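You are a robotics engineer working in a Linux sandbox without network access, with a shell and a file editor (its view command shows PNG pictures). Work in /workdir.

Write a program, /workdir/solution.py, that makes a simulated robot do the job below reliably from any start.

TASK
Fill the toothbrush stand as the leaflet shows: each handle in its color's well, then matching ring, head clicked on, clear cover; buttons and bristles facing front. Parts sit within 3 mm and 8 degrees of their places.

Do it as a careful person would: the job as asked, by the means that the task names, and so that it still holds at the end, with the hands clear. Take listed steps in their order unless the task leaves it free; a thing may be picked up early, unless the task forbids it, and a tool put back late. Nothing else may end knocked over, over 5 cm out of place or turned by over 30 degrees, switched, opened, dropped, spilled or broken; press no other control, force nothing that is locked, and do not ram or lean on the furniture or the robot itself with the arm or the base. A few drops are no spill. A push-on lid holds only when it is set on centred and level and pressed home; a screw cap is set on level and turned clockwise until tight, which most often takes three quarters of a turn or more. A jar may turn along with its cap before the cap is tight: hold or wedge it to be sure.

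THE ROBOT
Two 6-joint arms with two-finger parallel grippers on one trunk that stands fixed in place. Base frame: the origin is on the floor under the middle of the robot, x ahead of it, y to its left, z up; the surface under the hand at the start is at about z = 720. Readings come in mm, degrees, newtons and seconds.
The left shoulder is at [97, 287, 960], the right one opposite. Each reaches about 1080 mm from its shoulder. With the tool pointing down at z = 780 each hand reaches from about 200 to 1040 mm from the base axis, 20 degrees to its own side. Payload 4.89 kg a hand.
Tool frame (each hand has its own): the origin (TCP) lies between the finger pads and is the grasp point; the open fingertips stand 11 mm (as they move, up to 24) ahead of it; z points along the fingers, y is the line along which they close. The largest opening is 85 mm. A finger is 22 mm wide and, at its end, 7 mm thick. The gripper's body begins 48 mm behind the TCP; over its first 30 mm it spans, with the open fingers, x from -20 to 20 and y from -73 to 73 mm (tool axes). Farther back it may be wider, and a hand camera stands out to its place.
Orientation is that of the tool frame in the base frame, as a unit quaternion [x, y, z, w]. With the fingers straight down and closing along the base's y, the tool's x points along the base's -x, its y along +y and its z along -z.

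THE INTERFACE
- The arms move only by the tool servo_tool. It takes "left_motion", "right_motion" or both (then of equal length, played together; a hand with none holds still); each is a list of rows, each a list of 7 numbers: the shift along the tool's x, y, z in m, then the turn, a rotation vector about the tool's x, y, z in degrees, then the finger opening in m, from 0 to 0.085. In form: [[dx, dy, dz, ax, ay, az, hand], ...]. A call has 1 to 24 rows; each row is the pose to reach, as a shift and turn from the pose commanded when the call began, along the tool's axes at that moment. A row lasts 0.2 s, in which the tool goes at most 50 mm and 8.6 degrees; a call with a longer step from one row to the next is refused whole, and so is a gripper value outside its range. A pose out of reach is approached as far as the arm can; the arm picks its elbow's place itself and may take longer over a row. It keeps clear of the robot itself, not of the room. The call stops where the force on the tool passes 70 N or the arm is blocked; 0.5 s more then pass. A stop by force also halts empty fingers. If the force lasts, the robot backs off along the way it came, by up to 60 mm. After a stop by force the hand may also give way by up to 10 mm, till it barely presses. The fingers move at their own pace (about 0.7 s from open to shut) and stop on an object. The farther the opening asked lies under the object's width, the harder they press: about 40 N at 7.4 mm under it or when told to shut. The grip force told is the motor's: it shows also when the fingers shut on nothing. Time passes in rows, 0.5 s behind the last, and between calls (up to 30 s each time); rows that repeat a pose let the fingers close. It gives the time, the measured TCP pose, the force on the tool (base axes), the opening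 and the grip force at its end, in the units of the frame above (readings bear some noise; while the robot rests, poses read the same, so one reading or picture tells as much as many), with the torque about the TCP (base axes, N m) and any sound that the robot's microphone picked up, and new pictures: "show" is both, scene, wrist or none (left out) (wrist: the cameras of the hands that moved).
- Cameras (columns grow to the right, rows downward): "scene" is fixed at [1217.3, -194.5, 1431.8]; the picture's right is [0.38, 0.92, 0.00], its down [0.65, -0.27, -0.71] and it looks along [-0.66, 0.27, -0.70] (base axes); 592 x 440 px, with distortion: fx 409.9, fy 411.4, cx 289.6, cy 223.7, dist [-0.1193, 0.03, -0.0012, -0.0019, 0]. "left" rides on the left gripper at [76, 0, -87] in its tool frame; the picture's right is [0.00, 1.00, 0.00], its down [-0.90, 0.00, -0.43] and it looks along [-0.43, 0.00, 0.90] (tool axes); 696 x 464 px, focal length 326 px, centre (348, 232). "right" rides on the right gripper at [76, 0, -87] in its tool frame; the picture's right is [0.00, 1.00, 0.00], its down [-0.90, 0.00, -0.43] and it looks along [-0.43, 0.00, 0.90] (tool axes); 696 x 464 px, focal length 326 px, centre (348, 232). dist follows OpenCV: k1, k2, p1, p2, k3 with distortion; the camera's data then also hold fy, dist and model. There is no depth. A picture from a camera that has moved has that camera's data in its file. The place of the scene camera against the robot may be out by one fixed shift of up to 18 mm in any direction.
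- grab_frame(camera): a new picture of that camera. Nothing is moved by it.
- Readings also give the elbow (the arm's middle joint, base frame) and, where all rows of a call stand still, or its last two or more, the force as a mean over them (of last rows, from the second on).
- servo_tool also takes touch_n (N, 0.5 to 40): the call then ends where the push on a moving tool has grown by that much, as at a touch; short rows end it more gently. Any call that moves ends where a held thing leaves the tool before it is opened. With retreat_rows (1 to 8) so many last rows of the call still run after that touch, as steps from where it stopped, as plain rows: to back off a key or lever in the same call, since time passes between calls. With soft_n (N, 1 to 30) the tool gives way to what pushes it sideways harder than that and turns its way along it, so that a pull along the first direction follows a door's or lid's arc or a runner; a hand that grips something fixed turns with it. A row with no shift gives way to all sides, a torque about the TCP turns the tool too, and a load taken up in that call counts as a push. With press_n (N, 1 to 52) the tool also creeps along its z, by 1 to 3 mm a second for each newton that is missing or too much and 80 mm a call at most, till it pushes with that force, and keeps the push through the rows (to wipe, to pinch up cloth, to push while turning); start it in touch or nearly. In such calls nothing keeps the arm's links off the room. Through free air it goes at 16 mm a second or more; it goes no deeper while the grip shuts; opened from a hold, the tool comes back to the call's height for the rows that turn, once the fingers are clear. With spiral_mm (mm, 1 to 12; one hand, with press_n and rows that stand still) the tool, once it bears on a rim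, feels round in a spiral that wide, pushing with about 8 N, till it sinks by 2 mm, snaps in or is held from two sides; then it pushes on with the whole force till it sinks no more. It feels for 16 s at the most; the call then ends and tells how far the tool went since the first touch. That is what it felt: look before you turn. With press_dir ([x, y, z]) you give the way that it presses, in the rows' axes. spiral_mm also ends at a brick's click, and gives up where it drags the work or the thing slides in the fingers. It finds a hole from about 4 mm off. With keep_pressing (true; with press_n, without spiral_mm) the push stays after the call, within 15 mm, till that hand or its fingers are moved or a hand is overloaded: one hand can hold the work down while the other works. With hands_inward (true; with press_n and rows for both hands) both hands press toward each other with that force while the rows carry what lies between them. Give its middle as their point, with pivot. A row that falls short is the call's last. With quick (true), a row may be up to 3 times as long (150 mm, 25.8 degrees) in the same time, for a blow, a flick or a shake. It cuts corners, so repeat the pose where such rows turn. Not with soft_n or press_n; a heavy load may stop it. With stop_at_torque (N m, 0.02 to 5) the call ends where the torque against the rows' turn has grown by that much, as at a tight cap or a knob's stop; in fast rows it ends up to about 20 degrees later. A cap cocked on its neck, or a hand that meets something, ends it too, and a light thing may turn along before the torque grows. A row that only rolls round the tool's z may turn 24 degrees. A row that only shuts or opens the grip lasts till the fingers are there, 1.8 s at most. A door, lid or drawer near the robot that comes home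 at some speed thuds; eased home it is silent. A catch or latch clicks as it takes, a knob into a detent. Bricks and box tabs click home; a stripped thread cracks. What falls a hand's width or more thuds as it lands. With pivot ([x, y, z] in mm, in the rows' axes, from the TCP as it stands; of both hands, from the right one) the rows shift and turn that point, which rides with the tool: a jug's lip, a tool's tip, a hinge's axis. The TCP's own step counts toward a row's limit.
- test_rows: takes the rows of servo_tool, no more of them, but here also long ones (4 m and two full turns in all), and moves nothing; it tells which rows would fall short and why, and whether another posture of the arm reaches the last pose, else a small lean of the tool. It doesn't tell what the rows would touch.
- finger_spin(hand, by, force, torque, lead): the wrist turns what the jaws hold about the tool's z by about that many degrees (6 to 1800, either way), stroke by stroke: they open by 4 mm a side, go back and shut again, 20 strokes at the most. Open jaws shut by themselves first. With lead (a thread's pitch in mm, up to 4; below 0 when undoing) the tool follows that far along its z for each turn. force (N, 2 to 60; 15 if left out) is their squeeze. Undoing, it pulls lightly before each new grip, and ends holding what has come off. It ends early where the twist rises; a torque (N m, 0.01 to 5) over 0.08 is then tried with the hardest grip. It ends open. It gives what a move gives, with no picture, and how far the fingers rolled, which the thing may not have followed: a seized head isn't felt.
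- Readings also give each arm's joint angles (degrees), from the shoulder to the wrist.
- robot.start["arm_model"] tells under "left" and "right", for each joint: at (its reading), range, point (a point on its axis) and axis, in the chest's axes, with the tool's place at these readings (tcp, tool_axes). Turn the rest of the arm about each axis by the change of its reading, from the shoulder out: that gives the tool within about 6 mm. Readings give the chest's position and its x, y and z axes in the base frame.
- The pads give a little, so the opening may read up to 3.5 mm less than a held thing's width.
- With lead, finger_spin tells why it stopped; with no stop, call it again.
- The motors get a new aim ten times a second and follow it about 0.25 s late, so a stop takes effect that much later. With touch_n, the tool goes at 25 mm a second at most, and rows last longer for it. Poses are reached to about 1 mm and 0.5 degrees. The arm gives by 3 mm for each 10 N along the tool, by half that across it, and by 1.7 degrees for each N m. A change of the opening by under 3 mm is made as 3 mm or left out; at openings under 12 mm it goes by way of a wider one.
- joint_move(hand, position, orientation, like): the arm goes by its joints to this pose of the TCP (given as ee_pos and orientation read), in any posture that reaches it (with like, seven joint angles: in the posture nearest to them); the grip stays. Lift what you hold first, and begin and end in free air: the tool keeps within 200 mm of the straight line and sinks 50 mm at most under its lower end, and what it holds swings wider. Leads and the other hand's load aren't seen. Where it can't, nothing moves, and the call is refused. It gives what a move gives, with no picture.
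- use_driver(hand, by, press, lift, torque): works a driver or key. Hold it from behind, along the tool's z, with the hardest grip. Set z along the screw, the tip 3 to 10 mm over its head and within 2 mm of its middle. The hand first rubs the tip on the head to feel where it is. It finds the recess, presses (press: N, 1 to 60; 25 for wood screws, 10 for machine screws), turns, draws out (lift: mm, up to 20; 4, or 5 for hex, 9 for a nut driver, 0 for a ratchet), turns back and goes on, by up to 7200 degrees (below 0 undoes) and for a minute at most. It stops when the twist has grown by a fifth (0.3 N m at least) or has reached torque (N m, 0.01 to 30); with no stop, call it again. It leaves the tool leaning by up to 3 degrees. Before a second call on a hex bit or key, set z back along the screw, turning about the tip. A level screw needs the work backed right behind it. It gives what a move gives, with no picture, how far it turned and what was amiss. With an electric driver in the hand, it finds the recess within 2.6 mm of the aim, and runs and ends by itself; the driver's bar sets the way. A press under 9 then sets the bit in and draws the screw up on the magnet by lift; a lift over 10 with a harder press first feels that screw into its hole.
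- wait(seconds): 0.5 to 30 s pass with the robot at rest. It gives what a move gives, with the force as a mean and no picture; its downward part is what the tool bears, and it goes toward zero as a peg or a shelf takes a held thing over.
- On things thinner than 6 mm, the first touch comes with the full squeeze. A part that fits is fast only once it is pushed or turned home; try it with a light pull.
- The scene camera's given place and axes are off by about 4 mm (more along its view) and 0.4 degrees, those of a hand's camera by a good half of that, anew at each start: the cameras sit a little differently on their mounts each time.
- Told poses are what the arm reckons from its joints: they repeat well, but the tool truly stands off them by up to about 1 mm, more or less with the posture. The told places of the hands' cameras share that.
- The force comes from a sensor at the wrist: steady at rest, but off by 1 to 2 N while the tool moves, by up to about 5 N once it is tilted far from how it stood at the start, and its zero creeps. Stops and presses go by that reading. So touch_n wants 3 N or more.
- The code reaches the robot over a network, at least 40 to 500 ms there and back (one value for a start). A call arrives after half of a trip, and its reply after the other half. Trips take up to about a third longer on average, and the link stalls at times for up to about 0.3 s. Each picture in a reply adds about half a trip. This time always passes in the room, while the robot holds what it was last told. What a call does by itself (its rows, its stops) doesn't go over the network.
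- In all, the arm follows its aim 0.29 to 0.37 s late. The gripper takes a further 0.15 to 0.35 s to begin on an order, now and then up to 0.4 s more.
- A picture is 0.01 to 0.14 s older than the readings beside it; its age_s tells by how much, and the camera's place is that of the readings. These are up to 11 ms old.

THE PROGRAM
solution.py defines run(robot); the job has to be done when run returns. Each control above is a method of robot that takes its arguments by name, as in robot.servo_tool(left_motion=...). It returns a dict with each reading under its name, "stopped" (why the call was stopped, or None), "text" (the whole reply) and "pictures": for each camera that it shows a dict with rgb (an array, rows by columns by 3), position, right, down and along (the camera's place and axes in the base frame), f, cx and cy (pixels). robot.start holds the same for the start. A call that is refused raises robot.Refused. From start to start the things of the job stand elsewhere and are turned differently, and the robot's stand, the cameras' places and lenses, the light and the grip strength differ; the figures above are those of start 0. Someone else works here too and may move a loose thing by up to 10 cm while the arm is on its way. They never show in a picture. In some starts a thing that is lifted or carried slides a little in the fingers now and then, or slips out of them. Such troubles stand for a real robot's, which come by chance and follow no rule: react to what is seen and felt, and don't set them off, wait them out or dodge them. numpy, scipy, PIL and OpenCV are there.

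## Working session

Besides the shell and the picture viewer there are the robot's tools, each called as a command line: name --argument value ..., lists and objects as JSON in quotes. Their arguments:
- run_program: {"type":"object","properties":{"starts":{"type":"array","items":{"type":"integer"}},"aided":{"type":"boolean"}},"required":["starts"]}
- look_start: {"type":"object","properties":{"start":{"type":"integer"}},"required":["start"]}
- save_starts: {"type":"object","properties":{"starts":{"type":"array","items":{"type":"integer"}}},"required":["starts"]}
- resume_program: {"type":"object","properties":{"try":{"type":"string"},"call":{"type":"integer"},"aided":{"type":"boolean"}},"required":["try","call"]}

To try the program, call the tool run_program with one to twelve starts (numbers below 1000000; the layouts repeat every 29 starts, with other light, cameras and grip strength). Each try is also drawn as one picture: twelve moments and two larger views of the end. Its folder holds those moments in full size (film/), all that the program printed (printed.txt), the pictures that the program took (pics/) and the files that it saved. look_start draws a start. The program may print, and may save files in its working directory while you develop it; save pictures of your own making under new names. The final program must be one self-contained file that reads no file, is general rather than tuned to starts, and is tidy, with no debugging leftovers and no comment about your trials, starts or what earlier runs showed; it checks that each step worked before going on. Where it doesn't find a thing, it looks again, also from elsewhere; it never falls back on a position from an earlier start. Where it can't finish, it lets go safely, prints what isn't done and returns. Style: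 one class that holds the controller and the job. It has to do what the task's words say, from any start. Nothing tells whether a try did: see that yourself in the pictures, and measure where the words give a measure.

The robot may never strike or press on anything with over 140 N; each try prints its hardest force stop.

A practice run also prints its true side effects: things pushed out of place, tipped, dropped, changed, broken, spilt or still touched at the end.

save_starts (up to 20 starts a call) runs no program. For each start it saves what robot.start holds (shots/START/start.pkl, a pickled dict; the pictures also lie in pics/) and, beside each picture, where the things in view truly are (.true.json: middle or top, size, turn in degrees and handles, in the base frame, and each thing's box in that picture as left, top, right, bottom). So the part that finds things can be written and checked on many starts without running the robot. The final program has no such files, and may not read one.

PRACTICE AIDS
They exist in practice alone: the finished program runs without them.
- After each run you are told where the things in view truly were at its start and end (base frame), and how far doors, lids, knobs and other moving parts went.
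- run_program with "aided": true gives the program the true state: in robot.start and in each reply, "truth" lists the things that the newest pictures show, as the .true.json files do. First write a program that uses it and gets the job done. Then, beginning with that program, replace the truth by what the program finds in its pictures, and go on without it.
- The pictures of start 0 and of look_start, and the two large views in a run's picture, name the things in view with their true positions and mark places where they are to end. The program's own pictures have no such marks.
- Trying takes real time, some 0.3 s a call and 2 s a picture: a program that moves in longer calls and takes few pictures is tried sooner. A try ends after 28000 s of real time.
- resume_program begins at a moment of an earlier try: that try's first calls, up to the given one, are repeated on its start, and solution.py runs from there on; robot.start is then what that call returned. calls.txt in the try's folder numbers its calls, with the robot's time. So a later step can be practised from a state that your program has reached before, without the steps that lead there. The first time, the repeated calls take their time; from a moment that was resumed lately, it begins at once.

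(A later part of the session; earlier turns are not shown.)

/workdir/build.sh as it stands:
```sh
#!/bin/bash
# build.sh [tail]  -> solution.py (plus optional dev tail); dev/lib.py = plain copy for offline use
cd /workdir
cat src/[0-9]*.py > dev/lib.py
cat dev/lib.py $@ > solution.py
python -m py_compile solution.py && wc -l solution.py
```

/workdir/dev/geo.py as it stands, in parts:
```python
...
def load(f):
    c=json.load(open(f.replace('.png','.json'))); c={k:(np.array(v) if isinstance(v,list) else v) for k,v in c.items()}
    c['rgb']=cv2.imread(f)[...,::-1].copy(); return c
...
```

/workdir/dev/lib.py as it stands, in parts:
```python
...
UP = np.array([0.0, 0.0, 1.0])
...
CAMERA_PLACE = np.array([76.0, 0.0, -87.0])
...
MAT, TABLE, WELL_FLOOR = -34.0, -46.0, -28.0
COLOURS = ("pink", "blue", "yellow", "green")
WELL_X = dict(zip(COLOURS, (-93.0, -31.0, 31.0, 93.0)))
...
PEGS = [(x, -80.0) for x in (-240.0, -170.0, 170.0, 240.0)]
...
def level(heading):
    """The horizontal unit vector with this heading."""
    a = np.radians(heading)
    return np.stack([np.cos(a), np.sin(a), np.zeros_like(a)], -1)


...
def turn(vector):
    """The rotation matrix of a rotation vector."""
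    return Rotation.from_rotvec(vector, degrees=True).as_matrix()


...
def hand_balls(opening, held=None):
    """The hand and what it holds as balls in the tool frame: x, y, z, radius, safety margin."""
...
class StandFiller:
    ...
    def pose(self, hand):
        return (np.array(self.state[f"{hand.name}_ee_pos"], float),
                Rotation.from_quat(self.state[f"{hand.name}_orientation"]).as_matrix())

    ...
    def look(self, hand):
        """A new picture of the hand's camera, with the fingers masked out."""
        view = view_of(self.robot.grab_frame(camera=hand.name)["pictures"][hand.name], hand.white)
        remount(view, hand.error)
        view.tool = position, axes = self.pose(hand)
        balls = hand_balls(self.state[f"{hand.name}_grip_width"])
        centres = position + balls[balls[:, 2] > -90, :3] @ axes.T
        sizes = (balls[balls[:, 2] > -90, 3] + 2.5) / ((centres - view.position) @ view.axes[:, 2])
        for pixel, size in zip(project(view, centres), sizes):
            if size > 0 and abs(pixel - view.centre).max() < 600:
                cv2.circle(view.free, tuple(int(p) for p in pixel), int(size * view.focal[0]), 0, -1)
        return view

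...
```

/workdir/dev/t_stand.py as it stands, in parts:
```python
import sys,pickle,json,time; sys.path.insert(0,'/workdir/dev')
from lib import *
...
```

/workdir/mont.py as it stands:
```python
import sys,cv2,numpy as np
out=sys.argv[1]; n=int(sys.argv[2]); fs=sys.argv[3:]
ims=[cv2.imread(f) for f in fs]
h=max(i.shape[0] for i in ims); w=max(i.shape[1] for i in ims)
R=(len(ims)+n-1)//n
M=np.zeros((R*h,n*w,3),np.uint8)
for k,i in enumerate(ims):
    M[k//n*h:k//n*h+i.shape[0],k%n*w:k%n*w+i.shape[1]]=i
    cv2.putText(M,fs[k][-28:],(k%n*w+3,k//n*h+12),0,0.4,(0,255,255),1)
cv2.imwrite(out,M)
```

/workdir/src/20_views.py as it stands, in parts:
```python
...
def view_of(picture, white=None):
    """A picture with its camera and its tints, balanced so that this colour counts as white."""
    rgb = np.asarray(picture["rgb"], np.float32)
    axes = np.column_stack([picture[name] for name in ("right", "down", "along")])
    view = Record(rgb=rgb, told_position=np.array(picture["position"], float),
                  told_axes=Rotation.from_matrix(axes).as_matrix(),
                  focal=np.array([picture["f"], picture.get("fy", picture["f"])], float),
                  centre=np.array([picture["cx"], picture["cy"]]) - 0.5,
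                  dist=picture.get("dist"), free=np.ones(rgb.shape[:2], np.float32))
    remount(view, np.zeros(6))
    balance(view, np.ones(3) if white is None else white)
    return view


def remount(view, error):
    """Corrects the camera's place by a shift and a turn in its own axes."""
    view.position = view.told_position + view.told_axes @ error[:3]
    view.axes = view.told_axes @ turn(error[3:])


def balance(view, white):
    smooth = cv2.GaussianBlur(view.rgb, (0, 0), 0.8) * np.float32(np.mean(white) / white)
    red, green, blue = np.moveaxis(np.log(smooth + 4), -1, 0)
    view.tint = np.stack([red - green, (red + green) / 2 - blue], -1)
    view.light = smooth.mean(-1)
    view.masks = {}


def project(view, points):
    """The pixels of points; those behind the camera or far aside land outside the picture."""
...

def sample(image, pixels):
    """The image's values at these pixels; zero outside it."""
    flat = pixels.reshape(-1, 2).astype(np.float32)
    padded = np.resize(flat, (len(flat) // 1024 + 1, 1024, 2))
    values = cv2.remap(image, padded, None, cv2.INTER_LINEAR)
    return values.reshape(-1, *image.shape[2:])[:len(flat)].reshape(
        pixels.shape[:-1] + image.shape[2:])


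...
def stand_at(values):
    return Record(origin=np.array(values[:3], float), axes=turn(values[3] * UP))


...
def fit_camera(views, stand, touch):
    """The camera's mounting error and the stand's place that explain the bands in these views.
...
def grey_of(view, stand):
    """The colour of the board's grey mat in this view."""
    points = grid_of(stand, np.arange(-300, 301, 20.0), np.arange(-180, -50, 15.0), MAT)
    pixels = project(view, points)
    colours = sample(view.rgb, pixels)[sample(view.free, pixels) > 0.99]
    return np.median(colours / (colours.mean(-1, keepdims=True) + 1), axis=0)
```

run_program --starts '[3,5,10,12,14,18,19,20,21,26]'

```text
start 3: the program ran to its end; ended at 41 s after 19 calls; force stops 0; side effects: none; picture: runs/012_start3/film.png
truly, at the start (base frame, mm): pink sonic handle middle [880.0, -32.0, 803.0], turned -30.0 degrees; pink name ring middle [548.0, -251.0, 724.0], turned 79.0 degrees; brush cover middle [446.0, -160.0, 775.0], turned 20.0 degrees; blue sonic handle middle [480.0, -32.0, 803.0], turned 40.0 degrees; blue name ring middle [875.0, -218.0, 736.0], turned -26.0 degrees; brush cover middle [374.0, -181.0, 775.0], turned 150.0 degrees; yellow sonic handle middle [955.0, -32.0, 803.0], turned 60.0 degrees; yellow name ring middle [483.0, -263.0, 724.0], turned -148.0 degrees; brush cover middle [955.0, -174.0, 775.0], turned 29.0 degrees; green sonic handle middle [405.0, -32.0, 803.0], turned -55.0 degrees; green name ring middle [815.0, -187.0, 736.0], turned 0.0 degrees; brush cover middle [803.0, 29.0, 775.0], turned -98.0 degrees; sonic brush head middle [590.0, -137.0, 768.0], turned 25.0 degrees; sonic brush head middle [650.0, -137.0, 768.0], turned -40.0 degrees; sonic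 brush head middle [710.0, -138.0, 768.0], turned 10.0 degrees; sonic brush head middle [770.0, -137.0, 768.0], turned 55.0 degrees
truly, at the end (base frame, mm): pink sonic handle middle [880.0, -32.0, 803.0], turned -30.0 degrees; pink name ring middle [548.0, -251.0, 724.0], turned 79.0 degrees; brush cover middle [446.0, -160.0, 775.0], turned 20.0 degrees; blue sonic handle middle [480.0, -32.0, 803.0], turned 40.0 degrees; blue name ring middle [875.0, -218.0, 736.0], turned -26.0 degrees; brush cover middle [374.0, -181.0, 775.0], turned 150.0 degrees; yellow sonic handle middle [955.0, -32.0, 803.0], turned 60.0 degrees; yellow name ring middle [483.0, -263.0, 724.0], turned -148.0 degrees; brush cover middle [955.0, -174.0, 775.0], turned 29.0 degrees; green sonic handle middle [405.0, -32.0, 803.0], turned -55.0 degrees; green name ring middle [815.0, -187.0, 736.0], turned 0.0 degrees; brush cover middle [803.0, 29.0, 775.0], turned -98.0 degrees; sonic brush head middle [590.0, -137.0, 768.0], turned 25.0 degrees; sonic brush head middle [650.0, -137.0, 768.0], turned -40.0 degrees; sonic brush head middle [710.0, -138.0, 768.0], turned 10.0 degrees; sonic brush head middle [770.0, -137.0, 768.0], turned 55.0 degrees
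7 True [ 0.02  0.67 -2.08  0.    0.15  0.2 ] [680.44 -36.54 767.8 ] [1.07 0.98 0.93] 0.4517061710357666 41.4

start 5: the program ran to its end; ended at 41 s after 19 calls; force stops 0; side effects: none; picture: runs/012_start5/film.png
truly, at the start (base frame, mm): pink sonic handle middle [880.0, 68.0, 803.0], turned -30.0 degrees; pink name ring middle [553.0, -160.0, 724.0], turned -34.0 degrees; brush cover middle [437.0, -59.0, 775.0], turned 102.0 degrees; blue sonic handle middle [480.0, 68.0, 803.0], turned 40.0 degrees; blue name ring middle [803.0, -201.0, 724.0], turned -8.0 degrees; brush cover middle [528.0, 165.0, 763.0], turned 150.0 degrees; yellow sonic handle middle [955.0, 68.0, 803.0], turned 60.0 degrees; yellow name ring middle [391.0, -143.0, 730.0], turned 180.0 degrees; brush cover middle [912.0, 132.0, 775.0], turned 139.0 degrees; green sonic handle middle [405.0, 68.0, 803.0], turned -55.0 degrees; green name ring middle [815.0, -87.0, 736.0], turned 0.0 degrees; brush cover middle [764.0, 176.0, 745.0], turned 11.0 degrees; sonic brush head middle [590.0, -37.0, 768.0], turned 25.0 degrees; sonic brush head middle [650.0, -37.0, 768.0], turned -40.0 degrees; sonic brush head middle [710.0, -37.0, 768.0], turned 10.0 degrees; sonic brush head middle [770.0, -37.0, 768.0], turned 55.0 degrees
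truly, at the end (base frame, mm): pink sonic handle middle [880.0, 68.0, 803.0], turned -30.0 degrees; pink name ring middle [553.0, -160.0, 724.0], turned -34.0 degrees; brush cover middle [437.0, -59.0, 775.0], turned 102.0 degrees; blue sonic handle middle [480.0, 68.0, 803.0], turned 40.0 degrees; blue name ring middle [803.0, -201.0, 724.0], turned -8.0 degrees; brush cover middle [528.0, 165.0, 763.0], turned 150.0 degrees; yellow sonic handle middle [955.0, 68.0, 803.0], turned 60.0 degrees; yellow name ring middle [391.0, -143.0, 730.0], turned 180.0 degrees; brush cover middle [912.0, 132.0, 775.0], turned 139.0 degrees; green sonic handle middle [405.0, 68.0, 803.0], turned -55.0 degrees; green name ring middle [815.0, -87.0, 736.0], turned 0.0 degrees; brush cover middle [764.0, 176.0, 745.0], turned 11.0 degrees; sonic brush head middle [590.0, -37.0, 768.0], turned 25.0 degrees; sonic brush head middle [650.0, -37.0, 768.0], turned -40.0 degrees; sonic brush head middle [710.0, -37.0, 768.0], turned 10.0 degrees; sonic brush head middle [770.0, -37.0, 768.0], turned 55.0 degrees
7 True [ 0.94  0.56 -3.11 -0.28  0.02 -0.22] [679.13  62.04 767.95] [1.08 0.99 0.9 ] 0.5081977844238281 40.4

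start 10: the program ran to its end; ended at 46 s after 19 calls; force stops 0; side effects: none; picture: runs/012_start10/film.png
truly, at the start (base frame, mm): pink sonic handle middle [880.0, 18.0, 803.0], turned -30.0 degrees; pink name ring middle [567.0, -193.0, 731.0], turned 105.0 degrees; brush cover middle [594.0, -130.0, 775.0], turned 40.0 degrees; blue sonic handle middle [480.0, 18.0, 803.0], turned 40.0 degrees; blue name ring middle [880.0, -137.0, 736.0], turned 0.0 degrees; brush cover middle [375.0, 129.0, 733.0], turned 0.0 degrees; yellow sonic handle middle [955.0, 18.0, 803.0], turned 60.0 degrees; yellow name ring middle [517.0, -199.0, 724.0], turned 64.0 degrees; brush cover middle [831.0, 141.0, 733.0], turned -1.0 degrees; green sonic handle middle [405.0, 18.0, 803.0], turned -55.0 degrees; green name ring middle [815.0, -137.0, 736.0], turned 0.0 degrees; brush cover middle [775.0, 134.0, 733.0], turned 2.0 degrees; sonic brush head middle [590.0, -87.0, 768.0], turned 25.0 degrees; sonic brush head middle [650.0, -87.0, 768.0], turned -40.0 degrees; sonic brush head middle [710.0, -88.0, 768.0], turned 10.0 degrees; sonic brush head middle [770.0, -87.0, 768.0], turned 55.0 degrees
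truly, at the end (base frame, mm): pink sonic handle middle [880.0, 18.0, 803.0], turned -30.0 degrees; pink name ring middle [567.0, -193.0, 731.0], turned 105.0 degrees; brush cover middle [594.0, -130.0, 775.0], turned 40.0 degrees; blue sonic handle middle [480.0, 18.0, 803.0], turned 40.0 degrees; blue name ring middle [880.0, -137.0, 736.0], turned 0.0 degrees; brush cover middle [375.0, 129.0, 733.0], turned 0.0 degrees; yellow sonic handle middle [955.0, 18.0, 803.0], turned 60.0 degrees; yellow name ring middle [517.0, -199.0, 724.0], turned 64.0 degrees; brush cover middle [831.0, 141.0, 733.0], turned -1.0 degrees; green sonic handle middle [405.0, 18.0, 803.0], turned -55.0 degrees; green name ring middle [815.0, -137.0, 736.0], turned 0.0 degrees; brush cover middle [775.0, 134.0, 733.0], turned 2.0 degrees; sonic brush head middle [590.0, -87.0, 768.0], turned 25.0 degrees; sonic brush head middle [650.0, -87.0, 768.0], turned -40.0 degrees; sonic brush head middle [710.0, -88.0, 768.0], turned 10.0 degrees; sonic brush head middle [770.0, -87.0, 768.0], turned 55.0 degrees
7 True [ 1.07 -1.09 -2.97 -0.03 -0.04 -0.46] [680.91  12.88 767.75] [1.09 0.98 0.9 ] 0.4562239646911621 45.2

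start 12: the program crashed; ended at 42 s after 19 calls; force stops 0; side effects: none; picture: runs/012_start12/film.png
truly, at the start (base frame, mm): pink sonic handle middle [880.0, 18.0, 803.0], turned -30.0 degrees; pink name ring middle [343.0, -81.0, 724.0], turned -71.0 degrees; brush cover middle [449.0, -101.0, 775.0], turned -147.0 degrees; blue sonic handle middle [480.0, 18.0, 803.0], turned 40.0 degrees; blue name ring middle [858.0, -196.0, 730.0], turned 154.0 degrees; brush cover middle [431.0, 124.0, 747.0], turned -14.0 degrees; yellow sonic handle middle [955.0, 18.0, 803.0], turned 60.0 degrees; yellow name ring middle [461.0, -159.0, 736.0], turned 23.0 degrees; brush cover middle [910.0, -178.0, 775.0], turned 74.0 degrees; green sonic handle middle [405.0, 18.0, 803.0], turned -55.0 degrees; green name ring middle [815.0, -137.0, 736.0], turned 0.0 degrees; brush cover middle [918.0, -114.0, 775.0], turned -74.0 degrees; sonic brush head middle [590.0, -87.0, 768.0], turned 25.0 degrees; sonic brush head middle [650.0, -87.0, 768.0], turned -40.0 degrees; sonic brush head middle [710.0, -88.0, 768.0], turned 10.0 degrees; sonic brush head middle [770.0, -87.0, 768.0], turned 55.0 degrees
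truly, at the end (base frame, mm): pink sonic handle middle [880.0, 18.0, 803.0], turned -30.0 degrees; pink name ring middle [343.0, -81.0, 724.0], turned -71.0 degrees; brush cover middle [449.0, -101.0, 775.0], turned -147.0 degrees; blue sonic handle middle [480.0, 18.0, 803.0], turned 40.0 degrees; blue name ring middle [858.0, -196.0, 730.0], turned 154.0 degrees; brush cover middle [431.0, 124.0, 747.0], turned -14.0 degrees; yellow sonic handle middle [955.0, 18.0, 803.0], turned 60.0 degrees; yellow name ring middle [461.0, -159.0, 736.0], turned 23.0 degrees; brush cover middle [910.0, -178.0, 775.0], turned 74.0 degrees; green sonic handle middle [405.0, 18.0, 803.0], turned -55.0 degrees; green name ring middle [815.0, -137.0, 736.0], turned 0.0 degrees; brush cover middle [918.0, -114.0, 775.0], turned -74.0 degrees; sonic brush head middle [590.0, -87.0, 768.0], turned 25.0 degrees; sonic brush head middle [650.0, -87.0, 768.0], turned -40.0 degrees; sonic brush head middle [710.0, -88.0, 768.0], turned 10.0 degrees; sonic brush head middle [770.0, -87.0, 768.0], turned 55.0 degrees
Traceback (most recent call last):
  File "solution.py", line 653, in run
    print(len(job.views), job.calibrate(hand), hand.error, hand.stand.origin, hand.white, time.time() - t, job.state['t'])
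                                                           ^^^^^^^^^^^^^^^^^
AttributeError: 'NoneType' object has no attribute 'origin'

start 14: the program ran to its end; ended at 42 s after 19 calls; force stops 0; side effects: none; picture: runs/012_start14/film.png
truly, at the start (base frame, mm): pink sonic handle middle [880.0, 168.0, 803.0], turned -30.0 degrees; pink name ring middle [480.0, -32.0, 736.0], turned -135.0 degrees; brush cover middle [421.0, 226.0, 775.0], turned 71.0 degrees; blue sonic handle middle [480.0, 168.0, 803.0], turned 40.0 degrees; blue name ring middle [880.0, 13.0, 736.0], turned 0.0 degrees; brush cover middle [539.0, 272.0, 749.0], turned 174.0 degrees; yellow sonic handle middle [955.0, 168.0, 803.0], turned 60.0 degrees; yellow name ring middle [573.0, -3.0, 736.0], turned 169.0 degrees; brush cover middle [896.0, -36.0, 775.0], turned 77.0 degrees; green sonic handle middle [405.0, 168.0, 803.0], turned -55.0 degrees; green name ring middle [815.0, 13.0, 736.0], turned 0.0 degrees; brush cover middle [866.0, 271.0, 751.0], turned -51.0 degrees; sonic brush head middle [590.0, 63.0, 768.0], turned 25.0 degrees; sonic brush head middle [650.0, 63.0, 768.0], turned -40.0 degrees; sonic brush head middle [710.0, 62.0, 768.0], turned 10.0 degrees; sonic brush head middle [770.0, 63.0, 768.0], turned 55.0 degrees
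truly, at the end (base frame, mm): pink sonic handle middle [880.0, 168.0, 803.0], turned -30.0 degrees; pink name ring middle [480.0, -32.0, 736.0], turned -135.0 degrees; brush cover middle [421.0, 226.0, 775.0], turned 71.0 degrees; blue sonic handle middle [480.0, 168.0, 803.0], turned 40.0 degrees; blue name ring middle [880.0, 13.0, 736.0], turned 0.0 degrees; brush cover middle [539.0, 272.0, 749.0], turned 174.0 degrees; yellow sonic handle middle [955.0, 168.0, 803.0], turned 60.0 degrees; yellow name ring middle [573.0, -3.0, 736.0], turned 169.0 degrees; brush cover middle [896.0, -36.0, 775.0], turned 77.0 degrees; green sonic handle middle [405.0, 168.0, 803.0], turned -55.0 degrees; green name ring middle [815.0, 13.0, 736.0], turned 0.0 degrees; brush cover middle [866.0, 271.0, 751.0], turned -51.0 degrees; sonic brush head middle [590.0, 63.0, 768.0], turned 25.0 degrees; sonic brush head middle [650.0, 63.0, 768.0], turned -40.0 degrees; sonic brush head middle [710.0, 62.0, 768.0], turned 10.0 degrees; sonic brush head middle [770.0, 63.0, 768.0], turned 55.0 degrees
7 True [-2.47 -1.37  3.71 -0.19 -0.03 -0.06] [679.45 163.44 764.8 ] [1.06 1.   0.92] 0.4745821952819824 41.9

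start 18: the program ran to its end; ended at 48 s after 19 calls; force stops 0; side effects: none; picture: runs/012_start18/film.png
truly, at the start (base frame, mm): pink sonic handle middle [930.0, 18.0, 803.0], turned -30.0 degrees; pink name ring middle [454.0, -215.0, 724.0], turned 56.0 degrees; brush cover middle [456.0, 68.0, 775.0], turned -147.0 degrees; blue sonic handle middle [530.0, 18.0, 803.0], turned 40.0 degrees; blue name ring middle [930.0, -137.0, 736.0], turned 0.0 degrees; brush cover middle [634.0, 127.0, 737.0], turned 6.0 degrees; yellow sonic handle middle [1005.0, 18.0, 803.0], turned 60.0 degrees; yellow name ring middle [636.0, -157.0, 736.0], turned -172.0 degrees; brush cover middle [909.0, -231.0, 733.0], turned 176.0 degrees; green sonic handle middle [455.0, 18.0, 803.0], turned -55.0 degrees; green name ring middle [865.0, -137.0, 736.0], turned 0.0 degrees; brush cover middle [905.0, 123.0, 746.0], turned 129.0 degrees; sonic brush head middle [640.0, -87.0, 768.0], turned 25.0 degrees; sonic brush head middle [700.0, -87.0, 768.0], turned -40.0 degrees; sonic brush head middle [760.0, -88.0, 768.0], turned 10.0 degrees; sonic brush head middle [820.0, -87.0, 768.0], turned 55.0 degrees
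truly, at the end (base frame, mm): pink sonic handle middle [930.0, 18.0, 803.0], turned -30.0 degrees; pink name ring middle [454.0, -215.0, 724.0], turned 56.0 degrees; brush cover middle [456.0, 68.0, 775.0], turned -147.0 degrees; blue sonic handle middle [530.0, 18.0, 803.0], turned 40.0 degrees; blue name ring middle [930.0, -137.0, 736.0], turned 0.0 degrees; brush cover middle [634.0, 127.0, 737.0], turned 6.0 degrees; yellow sonic handle middle [1005.0, 18.0, 803.0], turned 60.0 degrees; yellow name ring middle [636.0, -157.0, 736.0], turned -172.0 degrees; brush cover middle [909.0, -231.0, 733.0], turned 176.0 degrees; green sonic handle middle [455.0, 18.0, 803.0], turned -55.0 degrees; green name ring middle [865.0, -137.0, 736.0], turned 0.0 degrees; brush cover middle [905.0, 123.0, 746.0], turned 129.0 degrees; sonic brush head middle [640.0, -87.0, 768.0], turned 25.0 degrees; sonic brush head middle [700.0, -87.0, 768.0], turned -40.0 degrees; sonic brush head middle [760.0, -88.0, 768.0], turned 10.0 degrees; sonic brush head middle [820.0, -87.0, 768.0], turned 55.0 degrees
7 True [ 1.1  -0.61  1.96  0.13 -0.23  0.08] [729.3   11.67 767.56] [1.09 0.99 0.89] 0.44739437103271484 47.4

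start 19: the program ran to its end; ended at 35 s after 15 calls; force stops 0; side effects: none; picture: runs/012_start19/film.png
truly, at the start (base frame, mm): pink sonic handle middle [880.0, 68.0, 803.0], turned -30.0 degrees; pink name ring middle [545.0, -101.0, 736.0], turned 175.0 degrees; brush cover middle [475.0, 154.0, 763.0], turned 63.0 degrees; blue sonic handle middle [480.0, 68.0, 803.0], turned 40.0 degrees; blue name ring middle [871.0, -69.0, 736.0], turned 165.0 degrees; brush cover middle [348.0, 177.0, 733.0], turned -158.0 degrees; yellow sonic handle middle [955.0, 68.0, 803.0], turned 60.0 degrees; yellow name ring middle [433.0, -143.0, 731.0], turned 3.0 degrees; brush cover middle [850.0, -17.0, 775.0], turned 0.0 degrees; green sonic handle middle [405.0, 68.0, 803.0], turned -55.0 degrees; green name ring middle [848.0, -144.0, 730.0], turned -154.0 degrees; brush cover middle [815.0, 175.0, 740.0], turned 133.0 degrees; sonic brush head middle [590.0, -37.0, 768.0], turned 25.0 degrees; sonic brush head middle [650.0, -37.0, 768.0], turned -40.0 degrees; sonic brush head middle [710.0, -37.0, 768.0], turned 10.0 degrees; sonic brush head middle [770.0, -37.0, 768.0], turned 55.0 degrees
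truly, at the end (base frame, mm): pink sonic handle middle [880.0, 68.0, 803.0], turned -30.0 degrees; pink name ring middle [545.0, -101.0, 736.0], turned 175.0 degrees; brush cover middle [475.0, 154.0, 763.0], turned 63.0 degrees; blue sonic handle middle [480.0, 68.0, 803.0], turned 40.0 degrees; blue name ring middle [871.0, -69.0, 736.0], turned 165.0 degrees; brush cover middle [348.0, 177.0, 733.0], turned -158.0 degrees; yellow sonic handle middle [955.0, 68.0, 803.0], turned 60.0 degrees; yellow name ring middle [433.0, -143.0, 731.0], turned 3.0 degrees; brush cover middle [850.0, -17.0, 775.0], turned 0.0 degrees; green sonic handle middle [405.0, 68.0, 803.0], turned -55.0 degrees; green name ring middle [848.0, -144.0, 730.0], turned -154.0 degrees; brush cover middle [815.0, 175.0, 740.0], turned 133.0 degrees; sonic brush head middle [590.0, -37.0, 768.0], turned 25.0 degrees; sonic brush head middle [710.0, -37.0, 768.0], turned 10.0 degrees; sonic brush head middle [770.0, -37.0, 768.0], turned 55.0 degrees; leaflet middle [751.0, 314.0, 853.0], turned -3.0 degrees
5 True [-0.29  2.89 -3.71  0.01 -0.09  0.08] [680.62  63.16 765.91] [1.06 0.99 0.92] 0.3871164321899414 34.9

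start 20: the program ran to its end; ended at 47 s after 19 calls; force stops 0; side effects: none; picture: runs/012_start20/film.png
truly, at the start (base frame, mm): pink sonic handle middle [880.0, 68.0, 803.0], turned -30.0 degrees; pink name ring middle [602.0, -98.0, 736.0], turned -179.0 degrees; brush cover middle [420.0, -39.0, 775.0], turned 106.0 degrees; blue sonic handle middle [480.0, 68.0, 803.0], turned 40.0 degrees; blue name ring middle [869.0, -111.0, 736.0], turned 177.0 degrees; brush cover middle [311.0, -24.0, 733.0], turned -88.0 degrees; yellow sonic handle middle [955.0, 68.0, 803.0], turned 60.0 degrees; yellow name ring middle [516.0, -150.0, 724.0], turned 101.0 degrees; brush cover middle [987.0, -87.0, 775.0], turned -69.0 degrees; green sonic handle middle [405.0, 68.0, 803.0], turned -55.0 degrees; green name ring middle [815.0, -87.0, 736.0], turned 0.0 degrees; brush cover middle [792.0, 169.0, 754.0], turned 180.0 degrees; sonic brush head middle [590.0, -37.0, 768.0], turned 25.0 degrees; sonic brush head middle [650.0, -37.0, 768.0], turned -40.0 degrees; sonic brush head middle [710.0, -38.0, 768.0], turned 10.0 degrees; sonic brush head middle [770.0, -37.0, 768.0], turned 55.0 degrees
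truly, at the end (base frame, mm): pink sonic handle middle [880.0, 68.0, 803.0], turned -30.0 degrees; pink name ring middle [602.0, -98.0, 736.0], turned -179.0 degrees; brush cover middle [420.0, -39.0, 775.0], turned 106.0 degrees; blue sonic handle middle [480.0, 68.0, 803.0], turned 40.0 degrees; blue name ring middle [869.0, -111.0, 736.0], turned 177.0 degrees; brush cover middle [311.0, -24.0, 733.0], turned -88.0 degrees; yellow sonic handle middle [955.0, 68.0, 803.0], turned 60.0 degrees; yellow name ring middle [516.0, -150.0, 724.0], turned 101.0 degrees; brush cover middle [987.0, -87.0, 775.0], turned -69.0 degrees; green sonic handle middle [405.0, 68.0, 803.0], turned -55.0 degrees; green name ring middle [815.0, -87.0, 736.0], turned 0.0 degrees; brush cover middle [792.0, 169.0, 754.0], turned 180.0 degrees; sonic brush head middle [590.0, -37.0, 768.0], turned 25.0 degrees; sonic brush head middle [650.0, -37.0, 768.0], turned -40.0 degrees; sonic brush head middle [710.0, -38.0, 768.0], turned 10.0 degrees; sonic brush head middle [770.0, -37.0, 768.0], turned 55.0 degrees
7 True [ 3.34 -0.84 -6.26  0.15 -0.37  0.03] [680.37  61.92 767.51] [1.04 1.01 0.92] 0.4489169120788574 46.1

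start 21: the program crashed; ended at 41 s after 19 calls; force stops 0; side effects: none; picture: runs/012_start21/film.png
truly, at the start (base frame, mm): pink sonic handle middle [880.0, 68.0, 803.0], turned -30.0 degrees; pink name ring middle [679.0, 139.0, 731.0], turned 72.0 degrees; brush cover middle [527.0, 154.0, 763.0], turned -124.0 degrees; blue sonic handle middle [480.0, 68.0, 803.0], turned 40.0 degrees; blue name ring middle [861.0, -90.0, 736.0], turned -51.0 degrees; brush cover middle [384.0, -29.0, 775.0], turned -136.0 degrees; yellow sonic handle middle [955.0, 68.0, 803.0], turned 60.0 degrees; yellow name ring middle [438.0, -85.0, 736.0], turned 171.0 degrees; brush cover middle [924.0, -47.0, 775.0], turned 147.0 degrees; green sonic handle middle [405.0, 68.0, 803.0], turned -55.0 degrees; green name ring middle [815.0, -87.0, 736.0], turned 0.0 degrees; brush cover middle [952.0, -194.0, 733.0], turned 0.0 degrees; sonic brush head middle [590.0, -37.0, 768.0], turned 25.0 degrees; sonic brush head middle [650.0, -37.0, 768.0], turned -40.0 degrees; sonic brush head middle [710.0, -38.0, 768.0], turned 10.0 degrees; sonic brush head middle [770.0, -37.0, 768.0], turned 55.0 degrees
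truly, at the end (base frame, mm): pink sonic handle middle [880.0, 68.0, 803.0], turned -30.0 degrees; pink name ring middle [679.0, 139.0, 731.0], turned 72.0 degrees; brush cover middle [527.0, 154.0, 763.0], turned -124.0 degrees; blue sonic handle middle [480.0, 68.0, 803.0], turned 40.0 degrees; blue name ring middle [861.0, -90.0, 736.0], turned -51.0 degrees; brush cover middle [384.0, -29.0, 775.0], turned -136.0 degrees; yellow sonic handle middle [955.0, 68.0, 803.0], turned 60.0 degrees; yellow name ring middle [438.0, -85.0, 736.0], turned 171.0 degrees; brush cover middle [924.0, -47.0, 775.0], turned 147.0 degrees; green sonic handle middle [405.0, 68.0, 803.0], turned -55.0 degrees; green name ring middle [815.0, -87.0, 736.0], turned 0.0 degrees; brush cover middle [952.0, -194.0, 733.0], turned 0.0 degrees; sonic brush head middle [590.0, -37.0, 768.0], turned 25.0 degrees; sonic brush head middle [650.0, -37.0, 768.0], turned -40.0 degrees; sonic brush head middle [710.0, -38.0, 768.0], turned 10.0 degrees; sonic brush head middle [770.0, -37.0, 768.0], turned 55.0 degrees
Traceback (most recent call last):
  File "solution.py", line 653, in run
    print(len(job.views), job.calibrate(hand), hand.error, hand.stand.origin, hand.white, time.time() - t, job.state['t'])
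                                                           ^^^^^^^^^^^^^^^^^
AttributeError: 'NoneType' object has no attribute 'origin'

start 26: the program ran to its end; ended at 42 s after 19 calls; force stops 0; side effects: none; picture: runs/012_start26/film.png
truly, at the start (base frame, mm): pink sonic handle middle [880.0, 68.0, 803.0], turned -30.0 degrees; pink name ring middle [485.0, -127.0, 736.0], turned -24.0 degrees; blue sonic handle middle [480.0, 68.0, 803.0], turned 40.0 degrees; blue name ring middle [880.0, -87.0, 736.0], turned 0.0 degrees; brush cover middle [313.0, 130.0, 733.0], turned 84.0 degrees; yellow sonic handle middle [955.0, 68.0, 803.0], turned 60.0 degrees; yellow name ring middle [620.0, -144.0, 730.0], turned -120.0 degrees; brush cover middle [950.0, -182.0, 733.0], turned -178.0 degrees; green sonic handle middle [405.0, 68.0, 803.0], turned -55.0 degrees; green name ring middle [815.0, -87.0, 736.0], turned 0.0 degrees; brush cover middle [920.0, -17.0, 775.0], turned 0.0 degrees; sonic brush head middle [590.0, -37.0, 768.0], turned 25.0 degrees; sonic brush head middle [650.0, -37.0, 768.0], turned -40.0 degrees; sonic brush head middle [710.0, -38.0, 768.0], turned 10.0 degrees; sonic brush head middle [770.0, -37.0, 768.0], turned 55.0 degrees; leaflet middle [604.0, 306.0, 853.0], turned 15.0 degrees
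truly, at the end (base frame, mm): pink sonic handle middle [880.0, 68.0, 803.0], turned -30.0 degrees; pink name ring middle [485.0, -127.0, 736.0], turned -24.0 degrees; brush cover middle [304.0, -13.0, 733.0], turned 89.0 degrees; blue sonic handle middle [480.0, 68.0, 803.0], turned 40.0 degrees; blue name ring middle [880.0, -87.0, 736.0], turned 0.0 degrees; brush cover middle [313.0, 130.0, 733.0], turned 84.0 degrees; yellow sonic handle middle [955.0, 68.0, 803.0], turned 60.0 degrees; yellow name ring middle [620.0, -144.0, 730.0], turned -120.0 degrees; brush cover middle [950.0, -182.0, 733.0], turned -178.0 degrees; green sonic handle middle [405.0, 68.0, 803.0], turned -55.0 degrees; green name ring middle [815.0, -87.0, 736.0], turned 0.0 degrees; brush cover middle [920.0, -17.0, 775.0], turned 0.0 degrees; sonic brush head middle [590.0, -37.0, 768.0], turned 25.0 degrees; sonic brush head middle [650.0, -37.0, 768.0], turned -40.0 degrees; sonic brush head middle [710.0, -38.0, 768.0], turned 10.0 degrees; sonic brush head middle [770.0, -37.0, 768.0], turned 55.0 degrees
7 True [ 0.57  2.11 -0.47  0.21 -0.23  0.09] [680.08  63.01 766.36] [1.05 0.99 0.93] 0.8026361465454102 42.0
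```

```bash
cd /workdir; cat runs/012_start12/pics/006_*.json; ls runs/012_start12/pics runs/012_start21/pics runs/012_start19/pics | grep png | tr '\n' ' '; python mont.py pics/m.png 4 $(ls runs/012_start12/pics/0*t.png | grep -v 000_)  $(ls runs/012_start21/pics/0*t.png | grep -v 000_ | head -5); python -c "
import cv2
i=cv2.imread('pics/m.png'); cv2.imwrite('pics/m.png',cv2.resize(i,None,fx=0.7,fy=0.7,interpolation=cv2.INTER_AREA))"
```

```text
{"position": [303.3, -9.3, 1187.4], "right": [-0.0043, 1.0, 0.001], "down": [0.8676, 0.0032, 0.4971], "along": [0.4971, 0.003, -0.8676], "f": 326.0, "cx": 348.0, "cy": 232.0, "age_s": 0.126}000_left.png 000_right.png 000_scene.png 006_right.png 009_right.png 011_right.png 014_right.png 019_right.png 022_right.png 024_right.png 000_left.png 000_right.png 000_scene.png 006_right.png 009_right.png 011_right.png 014_right.png 019_right.png 000_left.png 000_right.png 000_scene.png 006_right.png 009_right.png 011_right.png 014_right.png 019_right.png 022_right.png 024_right.png 
```

View /workdir/pics/m.png

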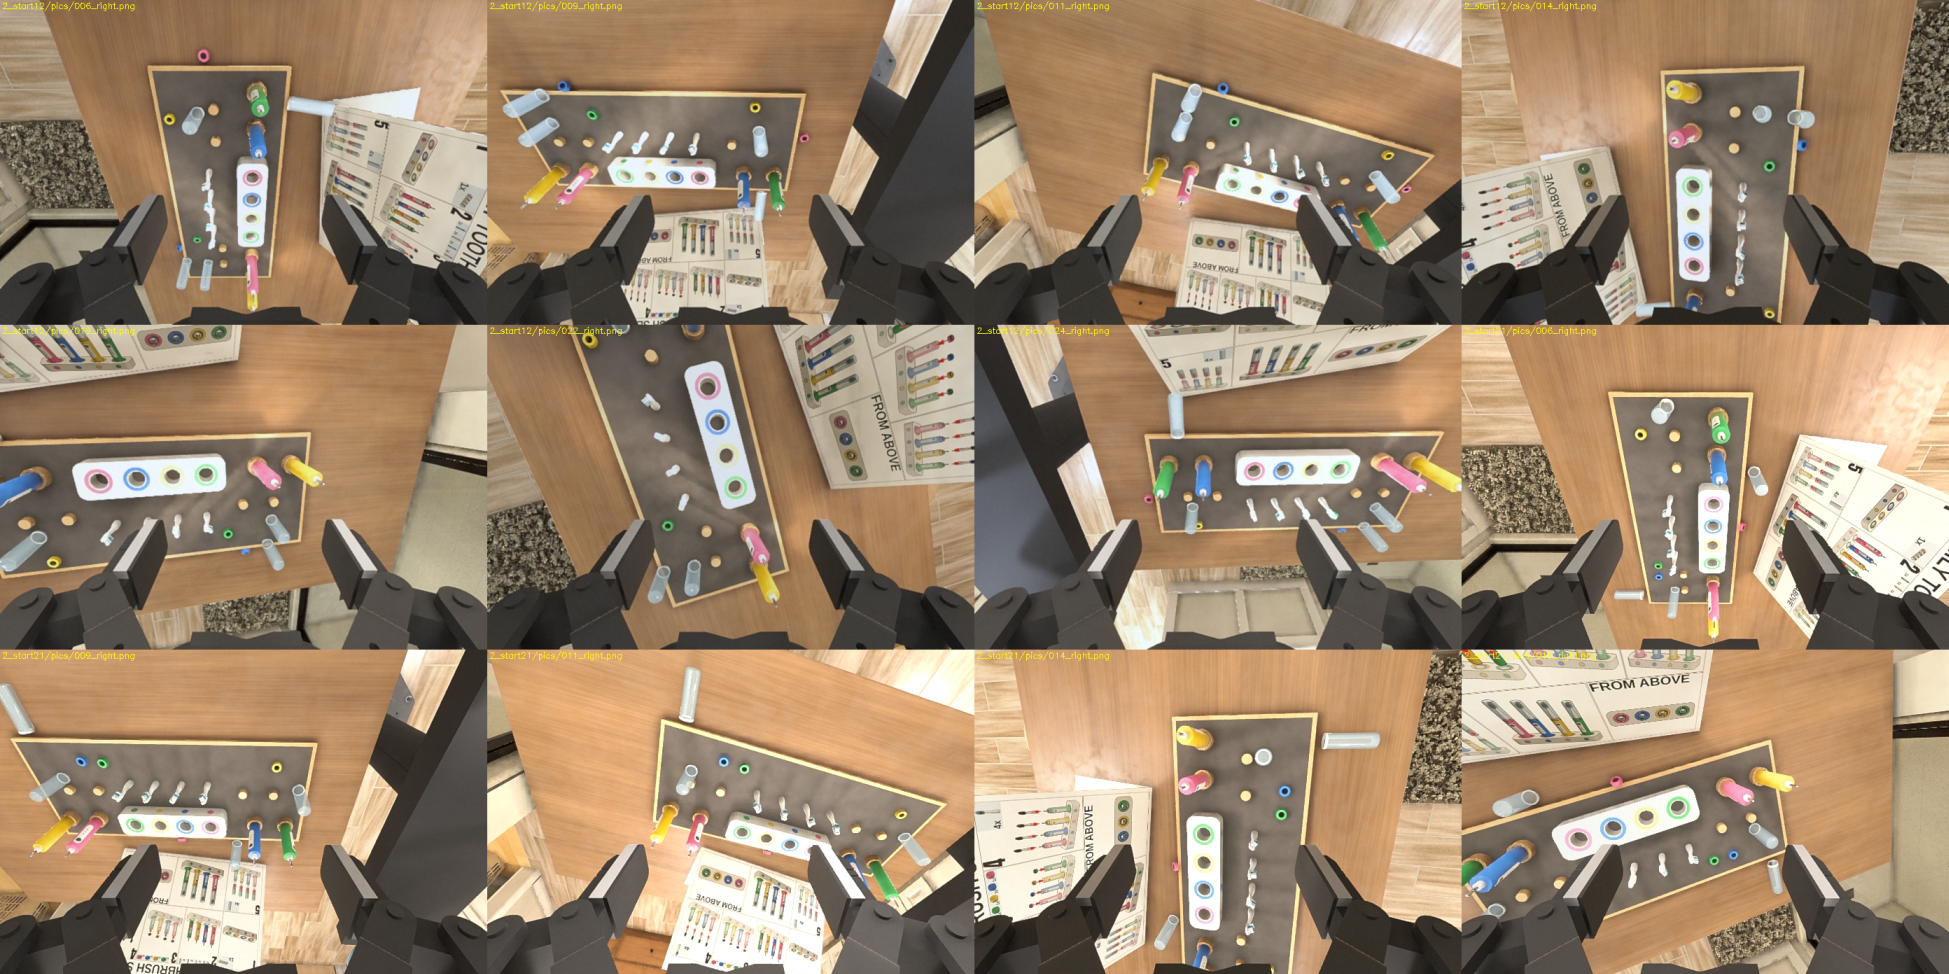

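```bash
cd /workdir; cat > dev/data.py <<'EOF'
import sys,pickle,json,time,glob,os,re; sys.path.insert(0,'/workdir/dev')
from lib import *
np.set_printoptions(precision=2,suppress=True,linewidth=220)
CAMAX=np.array([[0,1,0],[-0.903,0,-0.4297],[-0.4297,0,0.903]]).T
def pic(f):
    c=json.load(open(f.replace('.png','.json'))); c['rgb']=cv2.imread(f)[...,::-1].copy(); return c
def truth(s):
    th={}
    for ss in (s%29,s%29+29):
      for c in ['scene','left','right']:
        f=f'/workdir/shots/{ss}/pics/000_{c}.true.json'
        if os.path.exists(f):
          for t in json.load(open(f))['things']: th[(t['name'],tuple(t['centre']))]=t
    return list(th.values())
def kind_of(t):
    return next((k for k in ('handle','ring','head','cover','leaflet') if k in t['name']),None)
def true_stand(s):
    g=[t for t in truth(s) if t['name']=='green sonic handle'][0]
    yaw=g['yaw']+55; o=np.array(g['centre'])+turn(yaw*UP)@[275,-5,0]
    return stand_at([o[0],o[1],766,yaw])
def wrist(f,white=None,error=None,opening=85):
    v=view_of(pic(f),white)
    A=Rotation.from_matrix(v.told_axes@CAMAX.T).as_matrix(); v.tool=(v.told_position-A@CAMERA_PLACE,A)
    if error is not None: remount(v,error)
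    hide_hand(v,opening); return v
def survey_files(d):
    return [f for f in sorted(glob.glob(d+'/pics/*t.png')) if '/000_' not in f]
def start_of(d): return int(re.search(r'start(\d+)',d).group(1))
SURVEYS=sorted(glob.glob('/workdir/runs/01[12]_start*'),key=start_of)
def load_survey(d,files=None):
    s=start_of(d); views=[wrist(f) for f in files or survey_files(d)]
    fit=fit_camera(views,true_stand(s),766.0)
    if not fit: print('nofit',s); fit=np.zeros(6),true_stand(s)
    white=np.median([grey_of(v,fit[1]) for v in views],axis=0)
    for v in views: remount(v,fit[0]); balance(v,white)
    return s,views,fit[1]
EOF
python - <<'EOF'
s=open('/workdir/src/50_class.py').read()
i=s.index("        view.tool = position, axes"); j=s.index("        return view\n",i)
s=s[:i]+'''        view.tool = self.pose(hand)
        hide_hand(view, self.state[f"{hand.name}_grip_width"])
'''+s[j:]
open('/workdir/src/50_class.py','w').write(s)
s=open('/workdir/src/20_views.py').read()
s=s.replace('''def sample(image''','''def hide_hand(view, opening):
    """Marks the pixels that the hand's own fingers cover."""
    balls = hand_balls(opening)
    balls = np.vstack([balls[balls[:, 2] > -90], [(10, y, -62, 10, 0) for y in (-12, 0, 12)]])
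    centres = view.tool[0] + balls[:, :3] @ view.tool[1].T
    sizes = view.focal[0] * (balls[:, 3] + 2) / ((centres - view.position) @ view.axes[:, 2])
    for pixel, size in zip(project(view, centres), sizes):
        if 0 < size < 150:
            cv2.circle(view.free, (int(pixel[0]), int(pixel[1])), int(size), 0, -1)


def sample(image''')
open('/workdir/src/20_views.py','w').write(s)
EOF
./build.sh; cat > dev/t_col.py <<'EOF'
from data import *
import collections
pts=collections.defaultdict(list)
for d in SURVEYS:
    s,views,st=load_survey(d)
    S=lambda p:st.origin+np.asarray(p,float)@st.axes.T
    P={}
    c=level(np.arange(0,360,30.))
    for col in COLOURS: P['band '+col]=S([WELL_X[col],0,0]+19.4*c)
    P['mat']=S([(x,-150,MAT) for x in range(-300,300,25)]); P['border']=S([(x,-196.5,MAT) for x in range(-300,300,25)])
    P['peg']=S([(x,y,MAT+12) for x,y in PEGS]); P['table']=S([(x,y,TABLE) for x in range(-300,300,50) for y in (-300,-240,95)])
    for t in truth(s):
        k=kind_of(t); m=np.array(t['centre']); col=t['name'].split()[0]
        if k=='ring' and t['tilt'] in(0,180): P['ring '+col]=m+[0,0,4]+8*c
        if k=='handle': P['handle '+col]=m+np.outer([-30,-10,10,30],UP)
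        if k=='cover': P['cover']=np.vstack([P.get('cover',np.zeros((0,3))),m+np.random.randn(6,3)*3])
        if k=='head': P['head']=np.vstack([P.get('head',np.zeros((0,3))),m-[0,0,26],m-[0,0,18]])
    for v in views:
        for k,p in P.items():
            px=project(v,p); ok=sample(v.free,px)>.99
            pts[k]+= [(s,*t,l) for t,l in zip(sample(v.tint,px)[ok],sample(v.light,px)[ok])]
im=np.full((1000,1400,3),255,np.uint8)
C={'pink':(180,100,255),'blue':(255,80,0),'yellow':(0,200,220),'green':(0,170,0),'mat':(0,0,0),'border':(100,160,220),'peg':(0,90,255),'table':(20,60,120),'cover':(255,220,0),'head':(150,150,150)}
for k,p in pts.items():
    p=np.array(p); hue=np.degrees(np.arctan2(p[:,2],p[:,1])); mag=np.hypot(p[:,1],p[:,2])
    print(f'{k:14s}',' '.join(f"{s}:{np.median(p[p[:,0]==s,1]):.2f},{np.median(p[p[:,0]==s,2]):.2f},{np.median(p[p[:,0]==s,3]):.0f}" for s in (0,3,5,12,14,18,21,25) if (p[:,0]==s).any()))
    for q in p:
        xy=(int(700+q[1]*330),int(560-q[2]*330))
        if k.startswith('band'): cv2.drawMarker(im,xy,C[k.split()[-1]],cv2.MARKER_CROSS,3)
        else: cv2.circle(im,xy,2 if k.startswith('ring') else 1,C[k.split()[-1]],1)
for t in np.arange(-2,2.1,.5):
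    cv2.line(im,(int(700+t*330),0),(int(700+t*330),1000),(200,200,200)); cv2.line(im,(0,int(560-t*330)),(1400,int(560-t*330)),(200,200,200))
cv2.imwrite('/workdir/pics/m.png',im)
v=views[2]; cv2.imwrite('/workdir/pics/m2.png',np.uint8(v.rgb[...,::-1]*(1-.5*(1-v.free[...,None]))+(1-v.free[...,None])*[0,0,100]))
EOF
cd dev; python t_col.py
```

```text
646 solution.py
band pink      0:0.27,-0.09,209 3:0.10,-0.16,230 5:0.27,-0.10,198 12:0.19,-0.14,195 14:0.32,-0.08,199 18:0.38,-0.06,180 21:0.05,-0.18,233 25:0.40,-0.06,123
band blue      0:-0.37,-0.51,182 3:-0.35,-0.37,203 5:-0.38,-0.56,183 12:-0.34,-0.54,187 14:-0.39,-0.58,174 18:-0.43,-0.65,158 21:-0.34,-0.40,209 25:-0.36,-0.61,107
band yellow    0:-0.05,0.48,213 3:-0.08,0.31,222 5:-0.07,0.39,213 12:-0.12,-0.05,231 14:-0.02,0.56,202 18:0.01,0.66,186 21:-0.10,0.08,233 25:0.05,0.61,123
band green     0:-0.52,0.04,169 3:-0.45,0.00,198 5:-0.54,0.03,171 12:-0.35,-0.05,204 14:-0.54,0.05,155 18:-0.57,0.07,139 21:-0.43,-0.01,197 25:-0.50,0.07,91
mat            0:-0.00,-0.00,105 3:-0.00,-0.00,122 5:-0.00,-0.00,100 12:-0.00,-0.01,105 14:-0.00,-0.00,94 18:-0.00,-0.00,85 21:-0.00,-0.00,123 25:-0.00,0.00,56
border         0:0.12,0.31,201 3:0.00,0.25,214 5:0.10,0.29,194 12:0.03,0.20,185 14:0.14,0.32,179 18:0.14,0.34,164 21:-0.03,0.18,217 25:0.13,0.30,116
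peg            0:0.11,0.32,207 3:-0.03,0.25,222 5:0.11,0.31,194 12:0.06,0.25,189 14:0.14,0.35,190 18:0.15,0.36,172 21:-0.06,0.17,222 25:0.15,0.36,115
table          0:0.20,0.34,128 3:0.20,0.33,149 5:0.20,0.34,121 12:0.18,0.32,122 14:0.21,0.34,117 18:0.21,0.34,106 21:0.18,0.32,146 25:0.20,0.34,74
handle pink    0:0.53,-0.03,186 3:0.35,-0.05,194 5:0.52,-0.04,170 12:0.38,-0.09,180 14:0.59,-0.03,173 18:0.59,-0.05,155 21:0.36,-0.08,200 25:0.61,-0.04,99
ring pink      0:0.37,-0.07,188 3:0.29,-0.10,202 5:0.39,-0.07,177 12:0.43,-0.02,152 14:0.42,-0.05,174 18:0.51,-0.03,148 25:0.45,-0.06,110
cover          0:-0.11,-0.12,172 3:-0.12,-0.14,195 5:-0.14,-0.16,172 12:-0.16,-0.20,188 14:-0.14,-0.17,183 18:-0.15,-0.18,175 21:-0.13,-0.16,197 25:-0.16,-0.21,120
handle blue    0:-0.60,-0.79,129 3:-0.52,-0.69,150 5:-0.49,-0.73,124 12:-0.50,-0.72,125 14:-0.59,-0.82,127 18:-0.59,-0.81,119 21:-0.50,-0.67,147 25:-0.55,-0.82,74
ring blue      0:-0.45,-0.62,171 3:-0.45,-0.53,187 5:-0.47,-0.68,162 14:-0.49,-0.68,148 18:-0.50,-0.72,131 21:-0.43,-0.56,161 25:-0.48,-0.73,89
handle yellow  0:0.12,1.22,165 3:0.07,1.22,175 5:0.11,1.32,154 12:0.05,0.95,162 14:0.12,1.44,144 18:0.12,1.53,134 21:0.03,1.00,178 25:0.13,1.64,90
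ring yellow    0:0.05,0.70,179 3:-0.05,0.76,190 12:-0.01,0.61,159 14:0.02,0.80,172 18:0.06,0.84,151 21:-0.07,0.29,199 25:0.07,0.82,101
handle green   0:-0.79,0.08,115 3:-0.80,0.10,129 5:-0.80,0.11,105 12:-0.81,0.10,111 14:-0.79,0.10,102 18:-0.80,0.09,86 21:-0.77,0.09,126 25:-0.84,0.09,59
ring green     0:-0.61,0.06,152 3:-0.58,0.05,173 5:-0.61,0.04,145 12:-0.61,0.04,138 14:-0.61,0.05,136 18:-0.62,0.06,118 21:-0.51,0.03,155 25:-0.61,0.04,79
head           0:-0.03,-0.04,190 3:-0.05,-0.05,223 5:-0.04,-0.06,186 12:-0.07,-0.09,217 14:-0.03,-0.05,174 18:-0.03,-0.04,162 21:-0.06,-0.07,223 25:-0.04,-0.06,109
```

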